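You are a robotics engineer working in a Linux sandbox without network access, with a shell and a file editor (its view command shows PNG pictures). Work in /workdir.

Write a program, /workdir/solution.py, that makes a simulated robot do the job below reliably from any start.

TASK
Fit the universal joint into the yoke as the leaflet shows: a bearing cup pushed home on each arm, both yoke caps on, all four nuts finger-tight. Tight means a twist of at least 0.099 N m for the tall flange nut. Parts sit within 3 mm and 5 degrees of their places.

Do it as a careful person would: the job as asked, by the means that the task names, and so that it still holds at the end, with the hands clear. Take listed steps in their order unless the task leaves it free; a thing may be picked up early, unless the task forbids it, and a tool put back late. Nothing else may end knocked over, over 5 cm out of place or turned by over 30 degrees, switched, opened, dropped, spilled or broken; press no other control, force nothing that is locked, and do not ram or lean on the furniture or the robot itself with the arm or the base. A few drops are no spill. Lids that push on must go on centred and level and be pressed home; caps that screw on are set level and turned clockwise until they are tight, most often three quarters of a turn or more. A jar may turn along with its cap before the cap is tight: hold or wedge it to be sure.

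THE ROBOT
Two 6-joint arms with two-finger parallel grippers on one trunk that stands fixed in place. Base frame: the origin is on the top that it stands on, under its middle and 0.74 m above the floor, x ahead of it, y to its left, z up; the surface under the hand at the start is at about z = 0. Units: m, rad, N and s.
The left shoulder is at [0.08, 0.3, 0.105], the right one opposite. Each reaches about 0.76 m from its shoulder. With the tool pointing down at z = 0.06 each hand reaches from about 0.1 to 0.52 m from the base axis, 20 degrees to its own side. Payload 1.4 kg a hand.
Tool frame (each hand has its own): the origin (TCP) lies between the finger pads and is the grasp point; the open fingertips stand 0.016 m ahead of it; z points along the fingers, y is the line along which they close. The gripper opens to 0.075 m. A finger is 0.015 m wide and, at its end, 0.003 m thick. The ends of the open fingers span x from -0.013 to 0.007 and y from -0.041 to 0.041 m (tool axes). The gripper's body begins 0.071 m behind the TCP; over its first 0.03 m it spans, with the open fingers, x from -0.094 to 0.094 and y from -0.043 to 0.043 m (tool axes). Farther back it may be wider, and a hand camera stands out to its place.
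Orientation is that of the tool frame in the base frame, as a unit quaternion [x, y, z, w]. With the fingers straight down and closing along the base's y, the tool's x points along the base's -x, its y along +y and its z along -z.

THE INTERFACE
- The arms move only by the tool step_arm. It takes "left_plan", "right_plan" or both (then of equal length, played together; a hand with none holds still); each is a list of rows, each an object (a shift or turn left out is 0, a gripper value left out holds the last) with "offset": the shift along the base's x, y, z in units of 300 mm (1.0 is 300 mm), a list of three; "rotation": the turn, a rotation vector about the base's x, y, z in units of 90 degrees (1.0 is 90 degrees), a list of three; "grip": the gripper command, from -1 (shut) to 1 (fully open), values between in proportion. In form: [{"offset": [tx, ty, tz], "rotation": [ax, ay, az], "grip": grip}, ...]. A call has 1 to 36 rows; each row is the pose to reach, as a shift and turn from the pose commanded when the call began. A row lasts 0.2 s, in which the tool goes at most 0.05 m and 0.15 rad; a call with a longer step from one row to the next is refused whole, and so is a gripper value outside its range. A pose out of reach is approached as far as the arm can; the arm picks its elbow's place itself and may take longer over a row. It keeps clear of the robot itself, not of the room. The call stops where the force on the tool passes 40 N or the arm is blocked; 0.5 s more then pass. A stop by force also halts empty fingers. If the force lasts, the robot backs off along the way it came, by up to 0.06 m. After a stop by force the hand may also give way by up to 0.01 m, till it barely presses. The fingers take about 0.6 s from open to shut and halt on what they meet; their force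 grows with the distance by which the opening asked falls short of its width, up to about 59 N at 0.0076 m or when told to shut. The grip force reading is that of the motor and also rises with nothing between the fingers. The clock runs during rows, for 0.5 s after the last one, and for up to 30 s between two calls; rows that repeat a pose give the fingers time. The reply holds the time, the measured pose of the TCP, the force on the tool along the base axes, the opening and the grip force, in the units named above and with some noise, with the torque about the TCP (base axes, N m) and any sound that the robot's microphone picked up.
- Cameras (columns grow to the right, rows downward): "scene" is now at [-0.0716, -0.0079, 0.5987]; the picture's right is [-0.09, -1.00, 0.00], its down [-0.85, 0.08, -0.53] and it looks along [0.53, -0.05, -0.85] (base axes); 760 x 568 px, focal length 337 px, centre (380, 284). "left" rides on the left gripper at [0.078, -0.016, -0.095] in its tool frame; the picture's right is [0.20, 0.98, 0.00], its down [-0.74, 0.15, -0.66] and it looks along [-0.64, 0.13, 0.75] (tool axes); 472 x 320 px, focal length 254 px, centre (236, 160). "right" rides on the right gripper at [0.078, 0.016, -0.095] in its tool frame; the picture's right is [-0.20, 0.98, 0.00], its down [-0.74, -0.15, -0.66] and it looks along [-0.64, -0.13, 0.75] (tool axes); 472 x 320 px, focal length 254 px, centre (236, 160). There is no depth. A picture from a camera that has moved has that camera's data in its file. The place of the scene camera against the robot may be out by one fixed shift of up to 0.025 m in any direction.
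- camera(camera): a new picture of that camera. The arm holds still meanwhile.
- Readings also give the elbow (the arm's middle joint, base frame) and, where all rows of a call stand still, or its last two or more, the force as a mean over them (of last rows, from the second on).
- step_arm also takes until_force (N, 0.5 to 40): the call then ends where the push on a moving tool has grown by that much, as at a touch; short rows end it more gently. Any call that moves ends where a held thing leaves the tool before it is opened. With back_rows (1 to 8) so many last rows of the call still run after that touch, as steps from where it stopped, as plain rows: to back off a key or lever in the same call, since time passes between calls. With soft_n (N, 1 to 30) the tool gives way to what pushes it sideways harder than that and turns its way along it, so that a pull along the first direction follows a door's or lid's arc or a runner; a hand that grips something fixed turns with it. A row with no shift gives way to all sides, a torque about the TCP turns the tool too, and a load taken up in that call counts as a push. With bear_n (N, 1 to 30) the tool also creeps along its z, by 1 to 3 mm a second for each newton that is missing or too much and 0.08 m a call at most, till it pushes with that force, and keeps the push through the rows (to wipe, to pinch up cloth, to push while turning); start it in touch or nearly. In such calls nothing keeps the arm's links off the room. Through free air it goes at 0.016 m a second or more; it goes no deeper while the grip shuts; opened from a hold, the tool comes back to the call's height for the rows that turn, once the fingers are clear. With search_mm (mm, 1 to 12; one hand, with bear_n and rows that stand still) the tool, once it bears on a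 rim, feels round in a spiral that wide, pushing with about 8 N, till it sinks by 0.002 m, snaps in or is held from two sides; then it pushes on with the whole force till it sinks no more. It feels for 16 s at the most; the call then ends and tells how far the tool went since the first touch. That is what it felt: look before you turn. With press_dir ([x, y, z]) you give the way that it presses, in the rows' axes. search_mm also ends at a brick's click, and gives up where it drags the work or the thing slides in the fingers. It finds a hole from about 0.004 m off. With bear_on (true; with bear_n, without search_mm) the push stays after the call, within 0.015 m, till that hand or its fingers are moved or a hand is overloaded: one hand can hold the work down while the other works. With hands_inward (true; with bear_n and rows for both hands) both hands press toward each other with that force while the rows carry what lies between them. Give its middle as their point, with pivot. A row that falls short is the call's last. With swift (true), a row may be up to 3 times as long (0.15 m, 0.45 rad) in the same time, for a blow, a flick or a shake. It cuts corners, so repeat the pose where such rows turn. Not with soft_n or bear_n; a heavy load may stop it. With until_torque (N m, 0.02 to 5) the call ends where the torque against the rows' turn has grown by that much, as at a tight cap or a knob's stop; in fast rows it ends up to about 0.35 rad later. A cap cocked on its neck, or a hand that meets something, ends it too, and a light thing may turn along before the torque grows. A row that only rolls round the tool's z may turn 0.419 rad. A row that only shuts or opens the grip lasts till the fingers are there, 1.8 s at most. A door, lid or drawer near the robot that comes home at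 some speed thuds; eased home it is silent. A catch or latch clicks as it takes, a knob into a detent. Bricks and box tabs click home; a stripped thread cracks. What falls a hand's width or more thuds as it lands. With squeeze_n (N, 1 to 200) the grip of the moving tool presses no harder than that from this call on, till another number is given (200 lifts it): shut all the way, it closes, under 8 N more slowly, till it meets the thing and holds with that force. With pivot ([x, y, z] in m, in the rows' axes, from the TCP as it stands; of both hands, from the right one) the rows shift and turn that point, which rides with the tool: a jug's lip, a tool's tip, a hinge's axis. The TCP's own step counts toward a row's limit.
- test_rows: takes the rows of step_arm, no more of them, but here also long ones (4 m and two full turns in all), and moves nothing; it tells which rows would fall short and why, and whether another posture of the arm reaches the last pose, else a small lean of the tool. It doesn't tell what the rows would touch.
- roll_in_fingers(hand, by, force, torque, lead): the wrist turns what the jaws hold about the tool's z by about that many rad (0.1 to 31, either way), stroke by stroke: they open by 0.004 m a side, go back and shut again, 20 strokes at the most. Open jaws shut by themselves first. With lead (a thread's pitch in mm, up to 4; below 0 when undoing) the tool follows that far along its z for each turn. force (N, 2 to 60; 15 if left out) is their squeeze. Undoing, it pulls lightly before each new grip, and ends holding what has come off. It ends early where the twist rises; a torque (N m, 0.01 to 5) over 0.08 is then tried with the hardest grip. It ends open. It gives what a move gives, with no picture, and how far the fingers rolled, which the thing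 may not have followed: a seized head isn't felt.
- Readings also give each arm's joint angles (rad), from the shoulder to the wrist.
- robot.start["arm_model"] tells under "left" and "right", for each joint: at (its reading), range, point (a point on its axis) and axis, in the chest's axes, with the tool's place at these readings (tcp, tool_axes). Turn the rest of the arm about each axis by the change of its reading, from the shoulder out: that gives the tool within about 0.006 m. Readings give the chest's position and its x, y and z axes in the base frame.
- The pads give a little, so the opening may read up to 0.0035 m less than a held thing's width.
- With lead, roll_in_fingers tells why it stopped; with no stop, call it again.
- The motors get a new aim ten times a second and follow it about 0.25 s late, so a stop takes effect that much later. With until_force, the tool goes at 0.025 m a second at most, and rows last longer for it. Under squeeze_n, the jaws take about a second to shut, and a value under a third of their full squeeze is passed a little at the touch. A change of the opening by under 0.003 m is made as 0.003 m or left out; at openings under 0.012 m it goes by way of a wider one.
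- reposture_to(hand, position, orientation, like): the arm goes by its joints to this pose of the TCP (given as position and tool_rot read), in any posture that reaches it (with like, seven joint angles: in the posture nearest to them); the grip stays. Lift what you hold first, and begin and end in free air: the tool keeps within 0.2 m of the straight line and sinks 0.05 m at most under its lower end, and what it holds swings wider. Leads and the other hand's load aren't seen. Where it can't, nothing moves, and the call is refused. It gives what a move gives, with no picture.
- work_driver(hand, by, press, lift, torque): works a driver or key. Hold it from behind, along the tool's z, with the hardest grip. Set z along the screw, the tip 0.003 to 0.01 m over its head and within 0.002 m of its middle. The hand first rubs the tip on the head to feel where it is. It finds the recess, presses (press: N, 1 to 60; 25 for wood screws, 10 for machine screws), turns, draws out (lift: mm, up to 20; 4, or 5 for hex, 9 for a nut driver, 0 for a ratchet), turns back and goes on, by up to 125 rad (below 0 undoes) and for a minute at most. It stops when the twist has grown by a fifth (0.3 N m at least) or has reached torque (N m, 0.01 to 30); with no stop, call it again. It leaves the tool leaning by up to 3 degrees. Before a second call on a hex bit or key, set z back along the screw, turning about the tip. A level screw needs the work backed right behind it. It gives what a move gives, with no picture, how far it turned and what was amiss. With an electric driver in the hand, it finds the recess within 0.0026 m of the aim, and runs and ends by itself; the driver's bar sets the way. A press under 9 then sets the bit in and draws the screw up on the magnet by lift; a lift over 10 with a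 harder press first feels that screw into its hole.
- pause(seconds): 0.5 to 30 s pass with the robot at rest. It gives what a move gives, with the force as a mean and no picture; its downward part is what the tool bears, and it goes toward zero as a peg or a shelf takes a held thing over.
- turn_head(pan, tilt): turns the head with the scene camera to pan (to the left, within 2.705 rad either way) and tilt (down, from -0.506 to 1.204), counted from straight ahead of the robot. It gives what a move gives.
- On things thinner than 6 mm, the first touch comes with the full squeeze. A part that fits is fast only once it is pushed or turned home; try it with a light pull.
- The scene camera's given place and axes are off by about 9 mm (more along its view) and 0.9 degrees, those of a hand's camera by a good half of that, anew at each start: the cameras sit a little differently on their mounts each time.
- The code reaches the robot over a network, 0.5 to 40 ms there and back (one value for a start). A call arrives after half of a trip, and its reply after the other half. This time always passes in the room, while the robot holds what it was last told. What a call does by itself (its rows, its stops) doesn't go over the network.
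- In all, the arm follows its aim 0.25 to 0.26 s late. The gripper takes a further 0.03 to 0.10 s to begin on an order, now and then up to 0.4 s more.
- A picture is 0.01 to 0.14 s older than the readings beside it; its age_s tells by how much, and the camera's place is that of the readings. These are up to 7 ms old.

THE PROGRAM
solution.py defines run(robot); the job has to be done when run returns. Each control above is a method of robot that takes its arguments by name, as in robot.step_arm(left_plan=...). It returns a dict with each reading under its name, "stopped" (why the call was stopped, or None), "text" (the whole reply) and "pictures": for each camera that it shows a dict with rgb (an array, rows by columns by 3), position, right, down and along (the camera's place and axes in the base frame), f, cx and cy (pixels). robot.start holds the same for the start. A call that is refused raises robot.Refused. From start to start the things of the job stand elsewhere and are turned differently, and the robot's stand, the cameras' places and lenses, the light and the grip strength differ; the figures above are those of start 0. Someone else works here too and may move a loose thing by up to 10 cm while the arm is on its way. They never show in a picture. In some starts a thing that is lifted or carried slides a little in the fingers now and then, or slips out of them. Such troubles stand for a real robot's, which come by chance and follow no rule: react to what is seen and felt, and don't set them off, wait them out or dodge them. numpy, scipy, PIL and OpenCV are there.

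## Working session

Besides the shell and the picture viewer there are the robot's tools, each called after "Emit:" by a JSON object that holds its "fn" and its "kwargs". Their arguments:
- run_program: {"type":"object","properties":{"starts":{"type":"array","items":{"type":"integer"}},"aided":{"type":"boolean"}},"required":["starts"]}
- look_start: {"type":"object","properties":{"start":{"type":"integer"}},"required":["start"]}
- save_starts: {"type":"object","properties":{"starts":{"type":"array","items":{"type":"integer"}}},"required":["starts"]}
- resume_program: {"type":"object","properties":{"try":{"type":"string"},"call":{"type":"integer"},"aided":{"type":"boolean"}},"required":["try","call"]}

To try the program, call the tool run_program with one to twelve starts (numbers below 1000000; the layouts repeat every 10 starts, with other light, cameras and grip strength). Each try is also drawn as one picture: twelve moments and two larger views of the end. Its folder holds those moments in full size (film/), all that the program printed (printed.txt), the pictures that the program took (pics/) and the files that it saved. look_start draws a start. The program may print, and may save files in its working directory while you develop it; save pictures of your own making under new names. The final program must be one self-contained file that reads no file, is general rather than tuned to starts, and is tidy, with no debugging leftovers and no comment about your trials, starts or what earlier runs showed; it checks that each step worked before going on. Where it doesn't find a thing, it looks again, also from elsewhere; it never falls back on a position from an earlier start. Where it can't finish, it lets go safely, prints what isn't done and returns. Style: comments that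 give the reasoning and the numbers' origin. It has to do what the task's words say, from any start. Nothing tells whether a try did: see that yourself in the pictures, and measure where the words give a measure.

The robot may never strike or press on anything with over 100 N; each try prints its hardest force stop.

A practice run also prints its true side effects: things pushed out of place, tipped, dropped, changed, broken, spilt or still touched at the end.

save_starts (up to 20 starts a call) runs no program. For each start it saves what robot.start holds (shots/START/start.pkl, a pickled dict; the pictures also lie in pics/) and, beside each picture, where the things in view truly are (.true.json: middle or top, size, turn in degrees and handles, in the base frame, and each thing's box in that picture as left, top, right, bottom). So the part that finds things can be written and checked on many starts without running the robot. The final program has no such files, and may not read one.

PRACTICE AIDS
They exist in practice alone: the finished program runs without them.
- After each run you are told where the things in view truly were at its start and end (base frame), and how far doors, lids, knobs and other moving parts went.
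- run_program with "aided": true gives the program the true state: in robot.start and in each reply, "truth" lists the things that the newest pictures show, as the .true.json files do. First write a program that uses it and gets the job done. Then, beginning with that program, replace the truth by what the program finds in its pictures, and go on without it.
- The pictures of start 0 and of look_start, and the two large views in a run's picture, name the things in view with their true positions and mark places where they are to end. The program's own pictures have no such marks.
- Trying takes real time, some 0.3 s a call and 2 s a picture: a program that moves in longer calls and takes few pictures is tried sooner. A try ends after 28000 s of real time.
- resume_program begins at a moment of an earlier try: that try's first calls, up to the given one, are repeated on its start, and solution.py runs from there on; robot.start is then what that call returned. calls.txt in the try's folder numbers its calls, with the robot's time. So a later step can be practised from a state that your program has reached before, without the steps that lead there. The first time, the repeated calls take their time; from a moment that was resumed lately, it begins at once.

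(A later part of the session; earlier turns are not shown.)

View /workdir/v/a.png

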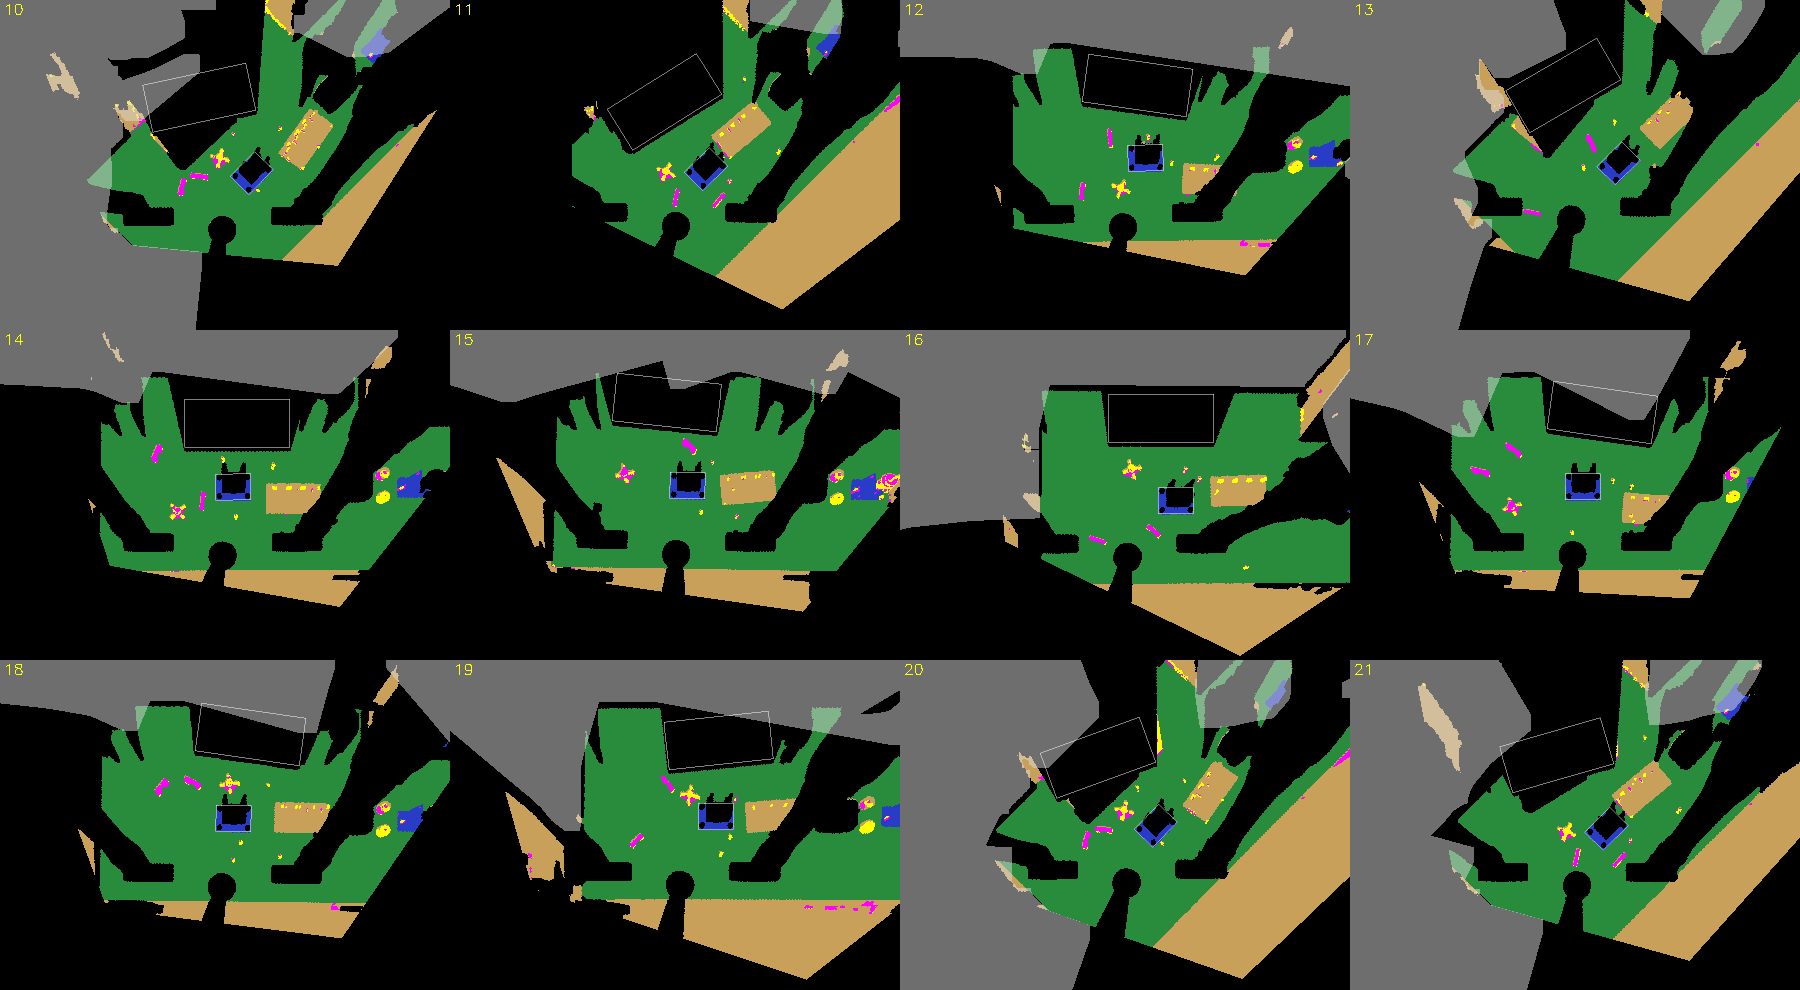

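```bash
cd /workdir; ls; wc -l src/*.py; cat src/geo.py src/parts.py
```

```text
__pycache__
old
pics
runs
shots
solution.py
src
start0
tools
v
   293 src/arm.py
   213 src/bench.py
    58 src/dbg.py
    28 src/draw.py
    47 src/e1.py
    22 src/e2.py
    19 src/e3.py
    98 src/fit0.py
   185 src/geo.py
    96 src/kinds.py
   182 src/parts.py
   256 src/plan.py
   225 src/vision.py
   186 src/xa.py
    18 src/xb.py
    63 src/xlib.py
  1989 total
import copy
import itertools
import math

import cv2
import numpy as np
from scipy import ndimage
from scipy.optimize import least_squares
from scipy.sparse.csgraph import dijkstra
from scipy.spatial import ConvexHull
from scipy.spatial.transform import Rotation

MM = 0.001
DEG = math.pi / 180
EX, EY, EZ = np.eye(3)


# ---------------------------------------------------------------- poses (4 x 4)

def turn(vector):
    return Rotation.from_rotvec(np.array(vector, float)).as_matrix()


def turn_vector(matrix):
    return Rotation.from_matrix(matrix).as_rotvec()


def pose(place=(0, 0, 0), axes=None):
    T = np.eye(4)
    T[:3, 3] = place
    if axes is not None:
        T[:3, :3] = axes
    return T


def spin(vector):
    return pose(axes=turn(vector))


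def lying_at(place, yaw):
    return pose(place, turn(yaw * EZ))


def inverse(T):
    return pose(-T[:3, :3].T @ T[:3, 3], T[:3, :3].T)


def carry(T, points):
    return np.asarray(points, float) @ T[:3, :3].T + T[:3, 3]


def carry_each(poses, points):
    return np.asarray(points, float) @ poses[..., :3, :3].swapaxes(-1, -2) + poses[..., None, :3, 3]


def gap(A, B):
    """Shift and turn (six numbers, outer axes) that take pose A to pose B."""
    return np.r_[B[:3, 3] - A[:3, 3], turn_vector(B[:3, :3] @ A[:3, :3].T)]


def nudged(T, step):
    """The pose whose gap from T is step."""
    return pose(T[:3, 3] + step[:3], turn(step[3:]) @ T[:3, :3])


def size(vector):
    return float(np.linalg.norm(vector))


def unit(vectors):
    vectors = np.asarray(vectors, float)
    return vectors / (np.linalg.norm(vectors, axis=-1, keepdims=True) + 1e-12)


def wrap(angle, period=2 * math.pi):
    return (angle + period / 2) % period - period / 2


def heading(vector):
    return math.atan2(vector[1], vector[0])


def circle(centre, axis, radius, count, arc=(0, 360)):
    """Points round an axis. Round a level axis the arc from 0 to 180 degrees is the lower half."""
    u = unit(np.cross(axis, EZ if abs(unit(axis)[2]) < 0.9 else EY))
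    angles = (arc[0] + (np.arange(count)[:, None] + 0.5) / count * (arc[1] - arc[0])) * DEG
    return np.add(centre, radius * (np.cos(angles) * u + np.sin(angles) * np.cross(unit(axis), u)))


def grid(*axes):
    return np.array(list(itertools.product(*axes)), float)


def belief(shift_mm, turn_deg, axes=np.eye(3)):
    """How firmly a pose is known (inverse covariance), from its spreads along and about the axes."""
    spreads = np.r_[np.ones(3) * shift_mm * MM, np.ones(3) * turn_deg * DEG]
    both = np.kron(np.eye(2), axes)
    return both @ np.diag(spreads ** -2.0) @ both.T


# ---------------------------------------------------------------- shapes

class Shape:
    """A part as a camera sees it: edges to look for, convex pieces that hide things. Given in mm."""

    def __init__(self):
        self.points, self.tangents = np.zeros((0, 3)), np.zeros((0, 3))
        self.weights, self.radii = np.zeros(0), np.zeros(0)
        self.pieces = []        # the corners and the face planes of each
        self.planes, self.first_plane, self.corners = np.zeros((0, 4)), [], np.zeros((0, 3))
        self.reach = 0.0
        self.spots, self.spot_colours = np.zeros((0, 3)), []

    def _edge(self, points, tangents, weight, radius=0.0):
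        count = len(points)
        self.points = np.vstack([self.points, np.asarray(points) * MM])
        self.tangents = np.vstack([self.tangents, np.broadcast_to(unit(tangents), (count, 3))])
        self.weights = np.r_[self.weights, np.full(count, weight)]
        self.radii = np.r_[self.radii, np.full(count, radius * MM)]

    def line(self, a, b, count, weight=1.0, radius=0.0):
        a, b = np.array(a, float), np.array(b, float)
        self._edge(a + np.outer((np.arange(count) + 0.7) / (count + 0.4), b - a), b - a, weight, radius)

    def ring(self, centre, axis, radius, count, weight=1.0, arc=(0, 360)):
        points = circle(centre, axis, radius, count, arc)
        self._edge(points, np.cross(axis, points - centre), weight)

    def flanks(self, a, b, radius, count, weight=1.0):
        """The two outlines of a cylinder; they move round it with the eye."""
        for side in (1, -1):
            self.line(a, b, count, weight, side * radius)

    def paint(self, colour, spots):
        """Points of the surface that have a telling colour."""
        self.spots = np.vstack([self.spots, np.array(spots, float) * MM])
        self.spot_colours += [colour] * len(spots)

    def solid(self, corners):
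        corners = np.array(corners, float) * MM
        planes = np.unique(ConvexHull(corners).equations.round(7), axis=0)
        self.pieces.append((corners, planes))
        self.first_plane.append(len(self.planes))
        self.planes, self.corners = np.vstack([self.planes, planes]), np.vstack([self.corners, corners])
        self.reach = np.linalg.norm(self.corners, axis=1).max()

    def block(self, xs, ys, zs):
        self.solid(grid(xs, ys, zs))

    def rod(self, a, b, radius, end_radius=None, sides=12):
        axis = np.subtract(b, a)
        self.solid(np.vstack([circle(a, axis, radius, sides), circle(b, axis, end_radius or radius, sides)]))

    def outline(self, eye):
        """Edge points as seen from the eye (in the part's frame)."""
        to_eye = eye - self.points
        to_eye -= self.tangents * (to_eye * self.tangents).sum(1, keepdims=True)
        sine = np.clip(np.abs(self.radii) / (np.linalg.norm(to_eye, axis=1) + 1e-9), 0, 1)[:, None]
        to_eye, radii = unit(to_eye), self.radii[:, None]
        return self.points + radii * np.sqrt(1 - sine ** 2) * np.cross(self.tangents, to_eye) + np.abs(radii) * sine * to_eye

    def hides(self, eye, points, margin):
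        """Which points are behind or in a piece, grown by the margin, as seen from the eye."""
        if not len(points):
            return np.zeros(0, bool)
        depth = (points @ self.planes[:, :3].T + self.planes[:, 3] - margin).astype(np.float32)
        slope = ((eye - points) @ self.planes[:, :3].T).astype(np.float32)
        with np.errstate(divide="ignore", invalid="ignore"):
            crossing = -depth / slope
        enter = np.maximum.reduceat(np.where(slope < 0, crossing, 0), self.first_plane, axis=1)
        leave = np.minimum.reduceat(np.where(slope >= 0, crossing, 1), self.first_plane, axis=1)
        return (np.maximum(enter, 0) < np.minimum(leave, 1)).any(1)

    def distance(self, points):
        """A lower bound of each point's distance from the part, below 0 inside it."""
        points = np.ascontiguousarray(points.T, np.float32)
        nearest = np.full(points.shape[1], np.inf, np.float32)
        for corners, planes in self.pieces:
            low, high = (limit.astype(np.float32)[:, None] for limit in (corners.min(0), corners.max(0)))
            distance = np.sqrt((np.maximum(np.maximum(low - points, points - high), 0) ** 2).sum(0))
            close = np.flatnonzero(distance <= np.maximum(nearest, 0))       # only there do the faces matter
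            faces = (planes[:, :3].astype(np.float32) @ points[:, close] + planes[:, 3:].astype(np.float32)).max(0)
            distance[close] = np.where(distance[close] > 0, np.maximum(distance[close], faces), faces)
            nearest = np.minimum(nearest, distance)
        return nearest


# The measures below (mm) are those of the kit and of the gripper, taken from close pictures.
# The yoke's frame: origin on the bench under its middle, x from saddle to saddle, z up.
AXIS_HEIGHT = 66        # top of the saddles, and the height of the seated spider's arms
STUD_X, STUD_Y, STUD_TOP = 33, 23, 97
PLATE_TOP = 8           # the parts board is as thick
ARM_END = 38.5          # half the spider's span
CUP_HALF, CUP_RADIUS = 8.2, 13.5
CAP_HEIGHT, NUT_HEIGHT = 19, 13


def yoke_shape():
    s, top = Shape(), AXIS_HEIGHT
    s.block((-70, 70), (-52, 52), (0, PLATE_TOP))
    s.rod((0, 0, PLATE_TOP), (0, 0, 32), 24)
    s.block((-40.5, 40.5), (-32.5, 32.5), (32, 42))
    s.rod((0, 0, top - 15.7), (0, 0, top - 12.5), 22.6, sides=24)
    s.ring((0, 0, top - 12.5), EZ, 22.6, 48)
    s.ring((0, 0, top - 15.7), EZ, 22.6, 48)
    s.paint("yellow", np.vstack([circle((0, 0, top - 12.5), EZ, r, 12) for r in (8, 18)]))
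    s.paint("blue", np.vstack([grid((-64, -48, 48, 64), (-20, 0, 20), [PLATE_TOP]),
                               grid((-36, -12, 12, 36), (-45, 45), [PLATE_TOP])]))
    for a in (1, -1):
        s.line((-69.7, a * 51.8, 8.6), (69.7, a * 51.8, 8.6), 24)
        s.line((a * 69.7, -51.8, 8.6), (a * 69.7, 51.8, 8.6), 18)
        s.line((-40, a * 32.7, 34), (40, a * 32.7, 34), 14, 0.4)
        s.line((a * 40.7, -32, 34), (a * 40.7, 32, 34), 12, 0.4)
        s.block((a * 25, a * 41), (-32.8, 32.8), (42, top - 14))
        for x in (25, 41):
            s.ring((a * x, 0, top), EX, 14, 14, arc=(10, 170))
        for b in (1, -1):
            foot, head = (a * STUD_X, b * STUD_Y, top), (a * STUD_X, b * STUD_Y, STUD_TOP - 1)
            s.rod(foot, head, 4)
            s.flanks(foot, head, 4, 10)
            s.ring(foot, EZ, 4, 10)
            s.ring(head + EZ, EZ, 3, 10)
            s.paint("bright", np.linspace(foot, head, 5)[1:])
            pin = np.array([a * 14.55, b * 14.55, top - 12.5])
            s.rod(pin, pin + 9 * EZ, 2.6, sides=8)
            s.flanks(pin, pin + 5 * EZ, 2.6, 2, 0.5)
            s.rod((a * 56, b * 38, PLATE_TOP), (a * 56, b * 38, 15), 7.5, sides=8)
            s.ring((a * 56, b * 38, 11), EZ, 8.3, 14, 0.5)
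            s.paint("bright", [(a * 56, b * 38, 15)])
            s.block((a * 25, a * 41), (b * 14, b * 32.8), (42, top))
            s.solid([(a * x, b * y, top - z) for x in (25, 41) for y, z in ((3, 14), (14, 14), (14, 4))])
            s.paint("brown", grid((a * 27, a * 39), (b * 16.5, b * 30), [top]))
            for x in (25, 41):
                s.line((a * x, b * 14, top), (a * x, b * 32.8, top), 6)
                s.line((a * x, b * 32.8, 42), (a * x, b * 32.8, top), 7)
            for y in (14, 32.8):
                s.line((a * 25, b * y, top), (a * 41, b * y, top), 5)
    return s


def spider_shape():
    s = Shape()
    s.rod(-9.5 * EZ, 9.5 * EZ, 17, sides=16)
    for face in (EZ, -EZ):
        s.rod(9.5 * face, 12 * face, 17, 14.5, sides=16)
        s.ring(12 * face, EZ, 14.5, 28, 0.5)
        s.ring(9.5 * face, EZ, 17, 28)
        s.paint("dull", np.vstack([circle(12 * face, EZ, r, 8) for r in (5, 11)]))
    for arm in (EX, -EX, EY, -EY):
        s.rod(12 * arm, 24 * arm, 10)
        s.rod(24 * arm, (ARM_END - 1.6) * arm, 8)
        s.flanks(16 * arm, 24 * arm, 10, 3)
        s.flanks(24 * arm, (ARM_END - 1.6) * arm, 8, 5)
        s.ring(24 * arm, arm, 10, 16, 0.5)
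        s.ring(24 * arm, arm, 8, 16)
        s.ring((ARM_END - 1.6) * arm, arm, 8, 14, 0.5)
        s.ring(ARM_END * arm, arm, 6.6, 14)
        s.paint("dull", circle(21 * arm, arm, 10, 8))
        s.paint("bright", np.vstack([circle(x * arm, arm, 8, 10) for x in (27, 33)]))
    return s


def cup_shape():
    """The mouth, with its black seal, faces +x."""
    s, end, seal = Shape(), CUP_HALF * EX, (CUP_HALF - 2.6) * EX
    s.rod(-end, seal, CUP_RADIUS, sides=20)
    s.rod(seal, end, 13, sides=20)
    s.flanks(-end, seal, CUP_RADIUS, 7)
    s.ring(-end, EX, CUP_RADIUS, 36)
    s.ring(seal, EX, CUP_RADIUS, 36)
    s.ring(end, EX, 13, 36)
    s.paint("dark", np.vstack([circle((seal + end) / 2, EX, 13, 24), circle(end, EX, 11, 12)]))
    s.paint("bright", np.vstack([circle(x * EX, EX, CUP_RADIUS, 16) for x in (-5, 2)]))
    return s


def cap_shape():
    """The origin lies in the middle of the block; the arch opens to -z."""
    s, h = Shape(), CAP_HEIGHT / 2
    s.block((-33, 33), (-8, 8), (14 - h, h))
    s.paint("dark", np.vstack([grid(np.linspace(-30, 30, 11), (-5, 5), [h]), grid((-29, -18, 18, 29), (-5, 5), [-h]),
                               grid((-29, -18, 18, 29), (-8, 8), (-5, 5))]))
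    for a in (1, -1):
        s.block((a * 14, a * 33), (-8, 8), (-h, h))
        s.solid([(a * x, y, z - h) for y in (-8, 8) for x, z in ((3, 14), (14, 14), (14, 4))])
        s.line((-33, a * 7.9, h), (33, a * 7.9, h), 24)
        s.ring((0, a * 7.9, -h), EY, 14, 16, arc=(190, 350))
        for z in (-h, h):
            s.line((a * 33, -8, z), (a * 33, 8, z), 6)
            s.ring((a * STUD_Y, 0, z), EZ, 4.35, 16)
        for b in (1, -1):
            s.line((a * 33, b * 7.9, -h), (a * 33, b * 7.9, h), 6)
            s.line((a * 14, b * 7.9, -h), (a * 33, b * 7.9, -h), 6)
    return s


def nut_shape():
    """The origin lies at half height; the flange is at -z and two flats face along y."""
    s, h = Shape(), NUT_HEIGHT / 2
    corners = [7.45 * np.array([math.cos(k * 60 * DEG), math.sin(k * 60 * DEG), 0]) for k in range(7)]
    s.rod(-h * EZ, (1 - h) * EZ, 8.2)
    s.solid([corner + z * EZ for corner in corners for z in (1 - h, h)])
    s.ring(h * EZ, EZ, 4, 20)
    s.ring(-h * EZ, EZ, 4, 20)
    s.ring((0.7 - h) * EZ, EZ, 8.2, 28)
    for a, b in zip(corners, corners[1:]):
        s.line(a + h * EZ, b + h * EZ, 4)
        s.line(a + (2 - h) * EZ, a + h * EZ, 4, 0.5)
        s.paint("grey", [(a + b) / 2 + z * EZ for z in (-1, 3)])
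    for z in (-h, h):
        s.paint("grey", circle(z * EZ, EZ, 5.4, 12))
        s.paint("dull", circle(z * EZ, EZ, 1.8, 8))
    return s


# A finger's sections from the tip back: z, front x, back x, inner face's y, outer face's y.
FINGER_SECTIONS = ((14.8, 5.9, -4.8, 0.1, 2.8), (4.8, 6.1, -14.3, 0.1, 4.6), (-5.2, 6, -23, 0.4, 6.3),
                   (-18.2, 6.5, -34.7, 1.2, 9.4), (-33.2, 6.5, -48.4, 2.2, 16), (-49.2, 6.4, -62.6, 3.1, 22.6))


def finger_shape(side):
    """One finger in the tool's frame, as it stands when the gripper is shut."""
    s = Shape()
    sections = [np.array([(front, side * inner, z), (front, side * outer, z), (back, side * inner, z),
                          (back, side * (0.4 * inner + 0.6 * outer), z)])
                for z, front, back, inner, outer in FINGER_SECTIONS]
    s.line(sections[0][0], sections[0][1], 2, 2)
    s.line(sections[0][0], sections[0][2], 4)
    for a, b in zip(sections, sections[1:]):
        s.solid(np.vstack([a, b]))
        s.line(a[1], b[1], 7)
        s.line(a[2], b[2], 7)
        s.paint("dull", [(a + b).mean(0) / 2 * [0, 1, 1] + 6.6 * EX])
    s.block((-94, 7), (side * 3, side * 25), (-72, -49))
    return s


def finger_skin():
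    """Points on the finger at +y, close enough together that no stud fits between them.

    It is taken as a plain wedge, a little fuller than it looks.
    """
    points = []
    for z in (16, 12, 7, 1, -5, -11, -17, -24, -32, -40, -48):
        back, outer = np.interp(z, (-48, 12.5, 16), (-62, -7, -7)), np.interp(z, (-48, 16), (22, 2.6))
        points += list(np.linspace((7, outer, z), (back, outer, z), 2 + int((7 - back) / 7)))
        points += [(7, 0, z), (back, 0, z)]
    return np.array(points) * MM


def cradle_shape():
    """The rails that a cup lies between on the parts board, in the cup's frame."""
    s = Shape()
    s.block((-13, 13), (-14, 14), (-22, -6.5))
    return s


def leaflet_shape():
    """The leaflet on its stand, as a wedge. It faces -y; the origin is under its middle."""
    s = Shape()
    s.solid([(x, y, z) for x in (-210, 210) for y, z in ((-96, 0), (40, 265), (60, 265), (96, 0))])
    return s


CRADLE, LEAFLET, FINGER_SKIN = cradle_shape(), leaflet_shape(), finger_skin()
YOKE, SPIDER, CUP, CAP, NUT = yoke_shape(), spider_shape(), cup_shape(), cap_shape(), nut_shape()
FINGERS = {side: finger_shape(side) for side in (1, -1)}
```

```bash
cd /workdir; cat src/vision.py src/kinds.py
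```

```text
# ---------------------------------------------------------------- pictures

# Tints as (log red/blue, log green/the other two), counted from the bench's green: that takes
# out each camera's colour cast, and being ratios they do not change in a shadow.
TINTS = {"green": (0, 0), "wood": (0.52, -0.13), "yellow": (1.53, 0.32), "blue": (-0.45, -0.13),
         "brown": (0.45, -0.23), "grey": (0.12, -0.18)}
BALL = unit(np.delete(grid(*[(-1, 0, 1)] * 3), 13, axis=0))     # 26 points of a unit ball


class Match:
    """A shape's pose in a picture, the share of its edges that were found, and how firm the pose is."""

    def __init__(self, place, share, count, firmness):
        self.place, self.share, self.count, self.firmness = place, share, count, firmness


class Picture:
    def __init__(self, shot, bench_tint=None):
        self.smooth = cv2.GaussianBlur(shot["rgb"].astype(np.float32), (0, 0), 0.6)
        self.f, self.centre = shot["f"], np.array([shot["cx"], shot["cy"]]) - 0.5
        self.extent = np.array(self.smooth.shape[1::-1])
        u, _, v = np.linalg.svd(np.array([shot["right"], shot["down"], shot["along"]]).T)
        self.told = pose(shot["position"], u @ v)
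        self.camera = self.told
        self.in_front = []      # (shape, pose in the camera's frame) of the camera's own fingers
        logs = np.log(self.smooth + 4)
        tint = np.dstack([logs[..., 0] - logs[..., 2], logs[..., 1] - (logs[..., 0] + logs[..., 2]) / 2])
        self.light = self.smooth.mean(2)
        bench = (tint[..., 1] > 0.13) & (np.abs(tint[..., 0] + 0.05) < 0.3) & (self.light > 40)
        if bench.mean() > 0.1:
            bench_tint = (np.median(tint[bench], axis=0), float(np.median(self.light[bench])))
        self.bench_tint = bench_tint or (np.array([-0.05, 0.19]), 90.0)
        self.tint = (tint - self.bench_tint[0]).astype(np.float32)
        self.light /= self.bench_tint[1]
        self._maps = {}

    def seen_from(self, camera):
        """The same picture, with nothing known to be in front, as if taken from another pose."""
        other = copy.copy(self)
        other.camera, other.in_front = camera, []
        return other

    def project(self, points):
        q = carry(inverse(self.camera), points)
        return q[..., :2] / np.maximum(q[..., 2:], 0.005) * self.f + self.centre

    def rays(self, pixels):
        flat = (np.asarray(pixels, float) - self.centre) / self.f
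        return np.concatenate([flat, np.ones_like(flat[..., :1])], -1) @ self.camera[:3, :3].T

    def on_level(self, pixels, height):
        """Where the rays through these pixels meet a level plane."""
        rays = self.rays(pixels)
        return self.camera[:3, 3] + rays * (height - self.camera[2, 3]) / np.minimum(rays[..., 2:], -0.02)

    def inside(self, pixels, border=3):
        return ((pixels > border) & (pixels < self.extent - 1 - border)).all(-1)

    def visible(self, points, others=()):
        """Which points are in the picture and behind neither the fingers nor the other things."""
        seen = self.inside(self.project(points)) & (carry(inverse(self.camera), points)[:, 2] > 0.02)
        for shape, place in self.fingers() + list(others):
            back, index = inverse(place), np.flatnonzero(seen)
            seen[index] = ~shape.hides(carry(back, self.camera[:3, 3]), carry(back, points[index]), 0.6 * MM)
        return seen

    def cover(self, solids=(), berth=0.0, balls=()):
        """Which pixels are covered by these (shape, pose), grown by the berth, or by these (centre, radius)."""
        mask, back = np.zeros(self.light.shape, np.uint8), inverse(self.camera)
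        hulls = [carry(place, corners)[:, None] + berth * BALL for shape, place in solids for corners, _ in shape.pieces]
        for hull in hulls + [centre + radius * BALL for centre, radius in balls]:
            hull = hull.reshape(-1, 3)
            if carry(back, hull)[:, 2].max() > 0.02:
                cv2.fillConvexPoly(mask, cv2.convexHull(self.project(hull).round().astype(np.int32)), 1)
        return mask > 0

    def fingers(self):
        return [(shape, self.camera @ T) for shape, T in self.in_front]

    def trace(self, shape, place, others=()):
        """The visible edge points of a shape: weights, places, pixels and normals in the picture."""
        eye = carry(inverse(place), self.camera[:3, 3])
        local = shape.outline(eye)
        index = np.flatnonzero(~shape.hides(eye, local, -0.3 * MM))
        index = index[self.visible(carry(place, local[index]), others)]
        points = carry(place, local[index])
        pixels = self.project(points)
        along = self.project(points + 1e-4 * shape.tangents[index] @ place[:3, :3].T) - pixels
        return shape.weights[index], points, pixels, unit(along[:, ::-1] * [1, -1])

    def nearest_edges(self, pixels, normals, reach):
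        """For each point: how far along its normal a colour step lies (pixels), and how clear it is."""
        steps = np.arange(-reach - 1, reach + 1.01, 0.5)
        line = pixels[:, None] + steps[:, None] * normals[:, None]
        side = normals[:, None, ::-1] * [1, -1]
        colours = sum(cv2.remap(self.smooth, (line + k * side).astype(np.float32), None, cv2.INTER_CUBIC,
                                borderMode=cv2.BORDER_REPLICATE) for k in (-1, 0, 1)) / 3
        slope = np.linalg.norm(colours[:, 2:] - colours[:, :-2], axis=2)
        middle, steps = slope[:, 1:-1], steps[2:-2]
        clear = middle / (middle + 6 + 0.08 * colours[:, 2:-2].mean(2))
        peak = (middle > slope[:, :-2]) & (middle >= slope[:, 2:])
        merit = peak * clear * np.exp(-0.5 * (steps / (0.6 * reach)) ** 2)
        rows, k = np.arange(len(pixels)), merit.argmax(1)
        a, b, c = slope[rows, k], slope[rows, k + 1], slope[rows, k + 2]
        found = merit[rows, k] > 0
        return found * (steps[k] + 0.25 * (a - c) / np.minimum(a - 2 * b + c, -1e-6)), found * clear[rows, k]

    def fit(self, pieces, start, expected, firmness, others=(), reaches=(4, 3, 2, 2)):
        """Move a rigid group of (shape, pose in the group) till its edges lie on the picture's.

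        Beside the edges, the expected pose pulls with the given firmness.
        """
        place, seen, share, count = start, np.zeros((6, 6)), 0.0, 0
        for reach in reaches:
            placed = [(shape, place @ T) for shape, T in pieces]
            traces = [self.trace(*one, placed[:k] + placed[k + 1:] + list(others)) for k, one in enumerate(placed)]
            weights, points, pixels, normals = (np.concatenate(column) for column in zip(*traces))
            if len(points) < 12:
                return Match(start, 0.0, 0, np.zeros((6, 6)))
            offsets, clear = self.nearest_edges(pixels, normals, reach)
            q = carry(inverse(self.camera), points)
            push = (np.c_[normals, -(normals * q[:, :2]).sum(1) / q[:, 2]] * self.f / q[:, 2:]) @ self.camera[:3, :3].T
            slopes = np.c_[push, np.cross(points - place[:3, 3], push)]
            step, pull = np.zeros(6), firmness @ gap(place, expected)
            for _ in range(5):
                left = offsets - slopes @ step
                trust = weights * clear ** 2 / (1 + (left / (0.2 * reach)) ** 2) / (0.25 * reach) ** 2
                seen = slopes.T @ (slopes * trust[:, None])
                step = np.linalg.solve(seen + firmness, slopes.T @ (trust * offsets) + pull)
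            place, count = nudged(place, step), len(points)
            share = float(np.average((np.abs(left) < 0.8) & (clear > 0.2), weights=weights))
        return Match(place, share, count, seen)

    def like(self, name, slack=1.0):
        """From 1 to 0: how near each pixel's tint is to a named one."""
        a, b = TINTS[name]
        spread = slack * (0.09 + 0.25 * abs(a)), slack * (0.055 + 0.2 * abs(b))
        return np.exp(-0.5 * (((self.tint[..., 0] - a) / spread[0]) ** 2 + ((self.tint[..., 1] - b) / spread[1]) ** 2))

    def map(self, name):
        """From 1 to below 0: how well each pixel suits a colour, or an edge in one of 8 directions."""
        if name not in self._maps:
            if name in range(8):
                gx, gy = (cv2.Sobel(self.smooth, cv2.CV_32F, *d) / 8 for d in ((1, 0), (0, 1)))
                xx, xy, yy = (gx * gx).sum(2), (gx * gy).sum(2), (gy * gy).sum(2)
                slope, angle = np.sqrt(xx + yy), 0.5 * np.arctan2(2 * xy, xx - yy)
                clear = slope / (slope + 6 + 0.08 * self.smooth.mean(2))
                for k in range(8):      # 0.27 is the mean of the eighth power of a cosine
                    aligned = clear * (np.cos(angle - k * math.pi / 8) ** 8 - 0.27)
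                    self._maps[k] = cv2.GaussianBlur(aligned.astype(np.float32), (0, 0), 0.8)
                return self._maps[name]
            if name == "ground":
                value = np.max([self.like(n) for n in ("green", "wood", "blue")], 0) * np.clip(self.light / 0.3, 0, 1)
            elif name == "dark":
                value = np.clip((0.65 - self.light) / 0.25, 0, 1) * self.like("grey", 2.2)
            elif name == "dull":
                value = np.clip((1.15 - self.light) / 0.4, 0, 1) * self.like("grey", 1.3)
            elif name == "bright":
                value = np.clip((self.light - 0.7) / 0.5, 0, 1) * self.like("grey", 1.6) * (1 - self.like("green"))
            else:
                value = self.like(name)
            self._maps[name] = (value - 0.5).astype(np.float32)
        return self._maps[name]

    def template(self, pieces, place, others=(), alone=False):
        """What the picture should show of a group: (map, pixel, weight), the weights adding up to 1 or 2.

        Alone: bench, board or plate should show all round it.
        """
        placed = [(shape, place @ T) for shape, T in pieces]
        edges, colours, rim = [], [], []
        for k, (shape, T) in enumerate(placed):
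            rest = placed[:k] + placed[k + 1:] + list(others)
            weights, points, pixels, normals = self.trace(shape, T, rest)
            directions = np.round(np.arctan2(normals[:, 1], normals[:, 0]) / (math.pi / 8)).astype(int) % 8
            edges += zip(directions.tolist(), pixels, weights)
            eye = carry(inverse(T), self.camera[:3, 3])
            spots = carry(T, shape.spots)
            seen = ~shape.hides(eye, shape.spots + 0.3 * MM * unit(eye - shape.spots), -0.2 * MM) & self.visible(spots, rest)
            colours += [(name, pixel, 1.0) for name, pixel, ok in zip(shape.spot_colours, self.project(spots), seen) if ok]
            if alone and len(points):
                beside = np.vstack([pixels[::3] + way * 3 * normals[::3] for way in (1, -1)])
                far = self.camera[:3, 3] + unit(self.rays(beside)) * (size(eye) + 0.05)
                free = ~shape.hides(eye, carry(inverse(T), far), 2 * size(eye) / self.f) & self.visible(far, rest)
                rim += [("ground", pixel, 1.0) for pixel in beside[free]]
        if len(edges) < 12:
            return []
        return [(name, pixel, share * weight / sum(entry[2] for entry in group))
                for group, share in ((edges, 1.0), (colours, 0.35), (rim, 0.2)) for name, pixel, weight in group]

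    def slide(self, template, radius):
        """The best score of a template within so many pixels of where it is, and the shift to there."""
        span = 2 * radius + 1
        scores, padded = np.zeros((span, span), np.float32), {}
        for name, pixel, weight in template:
            if name not in padded:
                padded[name] = np.pad(self.map(name), radius)
            x, y = int(pixel[0] + 0.5), int(pixel[1] + 0.5)
            scores += np.float32(weight) * padded[name][y:y + span, x:x + span]
        y, x = np.unravel_index(scores.argmax(), scores.shape)
        return float(scores[y, x]), np.array([x - radius, y - radius])

    def search(self, pieces, places, radius, others=(), alone=False, level=True):
        """Slide a group about each of the places; (score, pose), best first.

        Level: it keeps its height, else its distance from the camera.
        """
        results = []
        for place in places:
            template = self.template(pieces, place, others, alone)
            if template:
                score, shift = self.slide(template, radius)
                middle = np.mean([pixel for _, pixel, _ in template], axis=0)
                if level:
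                    moved = np.diff(self.on_level([middle, middle + shift], place[2, 3]), axis=0)[0]
                else:
                    moved = np.diff(self.rays([middle, middle + shift]), axis=0)[0] * carry(inverse(self.camera), place[:3, 3])[2]
                results.append((score, pose(moved) @ place))
        return sorted(results, key=lambda result: -result[0])


def single(shape):
    return [(shape, np.eye(4))]


# ---------------------------------------------------------------- how the parts lie and are held

def hanging(yaw, pitch=0.0):
    """Axes of a tool that points down, its camera looking toward yaw; pitch leans the fingers that way."""
    return turn(yaw * EZ) @ turn(-pitch * EY) @ np.diag([-1.0, 1, -1])


def finger_points(width):
    one = FINGER_SKIN + width / 2 * EY
    return np.vstack([one, one * [1, -1, 1]])


class Grasps:
    """Poses of the tool in a part's frame, the part's width between the pads, and what speaks against each."""

    def __init__(self, entries):
        self.poses, self.widths, self.costs = (np.array(column, float) for column in zip(*entries))

    def tilted(self, angle):
        """The same with the part turned about the line between the pads."""
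        return Grasps(zip([spin(angle * T[:3, 1]) @ T for T in self.poses], self.widths, self.costs))


def pinches(yaw, contacts, pitches=range(0, 360, 10), spots=((0, 12), (3.5, 12.6), (-3.5, 12.6))):
    """Tool poses that put a spot of the pads, 3 to 4 mm inside their edge, on a point of the part."""
    return [pose(np.array(contact) * MM - axes @ (x, 0, z) * MM, axes) for contact in contacts for x, z in spots
            for axes in (hanging(yaw * DEG, pitch * DEG) for pitch in pitches)]


def cup_grasps():
    """The pads touch a cup along a line; under 5 mm of it the cup would tip in them."""
    line = np.outer(np.linspace(-CUP_HALF, CUP_HALF - 2.6, 70), EX) * MM       # a point each 0.2 mm
    for T in pinches(0, [(x, 0, 0) for x in (-6.3, -2, 3)]):
        x, _, z = carry(inverse(T), line).T / MM
        covered = 0.2 * np.sum((np.abs(x) < 7) & (z < 15.8))
        if covered > 5:
            yield T, 2 * CUP_RADIUS * MM, 6 / covered - 0.4


def cap_grasps():
    """Across the bridge or a leg; or end to end, which leaves the fingers only 4 mm a side to spare."""
    for T in pinches(0, [(0, 0, 6.3), (19, 0, 3), (-19, 0, 3)]):
        yield T, 16 * MM, 0.0
    for T in pinches(90, [(0, 0, 0)]):
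        yield T, 66 * MM, 0.8


def nut_grasps():
    """By two flats, or less well by two corners; 1.5 mm above the middle the tips stay off the flange."""
    for yaw, width, cost in ((0, 13, 0.0), (90, 15, 1.0)):
        for T in pinches(yaw, [(0, 0, 1.5)]):
            yield T, width * MM, cost + 0.3 * (1 + T[2, 2])


def spider_grasps():
    """Only a leaning pad's corner gets down to the hub between two arms."""
    for pitch in (35, 40, 45):
        for T in pinches(45, [(-0.7, -0.7, 3)], [pitch], [(7, 15.8)]):
            yield T, 34 * MM, abs(pitch - 40) / 20


def pushes():
    """Poses of the shut fingers with their tips, and nothing else, against the plane x = 0 from behind."""
    skin = finger_points(0)
    for lean, azimuth, twist in grid((0, 20, 40, 55, 65, 80), range(0, 360, 30), range(0, 360, 30)) * DEG:
        axes = turn(azimuth * EX) @ hanging(0, math.pi / 2 - lean) @ turn(twist * EZ)
        points = skin @ axes.T
        foremost = points[:, 0] > points[:, 0].max() - 0.5 * MM
        if skin[foremost, 2].min() > 15 * MM:
            yield pose(-points[foremost].mean(0), axes), 0.0, 0.0


class Kind:
    """A kind of part. Each rest is (turn vector in degrees, height in mm, degrees of yaw after which it repeats)."""

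    def __init__(self, name, shape, area, symmetries, rests, grasps):
        self.name, self.shape, self.area = name, shape, area * MM * MM     # what it covers of the bench
        self.symmetries, self.grasps = np.array(symmetries), Grasps(grasps)
        self.rests = [(pose(height * MM * EZ, turn(np.array(vector) * DEG)), period * DEG) for vector, height, period in rests]


def turns_about(axis, count):
    return [spin(2 * math.pi * k / count * axis) for k in range(count)]


SPIDERS = Kind("spider", SPIDER, 2800, [a @ b for a in turns_about(EZ, 4) for b in turns_about(EX, 2)],
               [((0, 0, 0), 12, 90)], spider_grasps())
CUPS = Kind("cup", CUP, 700, turns_about(EX, 24),
            [((0, 0, 0), CUP_RADIUS, 360), ((0, -90, 0), CUP_HALF, 15), ((0, 90, 0), CUP_HALF, 15)], cup_grasps())
CAPS = Kind("cap", CAP, 1700, turns_about(EZ, 2),
            [((0, 0, 0), CAP_HEIGHT / 2, 180), ((180, 0, 0), CAP_HEIGHT / 2, 180), ((90, 0, 0), 8, 360)], cap_grasps())
NUTS = Kind("nut", NUT, 280, turns_about(EZ, 6),
            [((0, 0, 0), NUT_HEIGHT / 2, 60), ((180, 0, 0), NUT_HEIGHT / 2, 60), ((90, 0, 0), 7, 360)], nut_grasps())
KINDS, PUSHES = (SPIDERS, CAPS, CUPS, NUTS), Grasps(pushes())
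```

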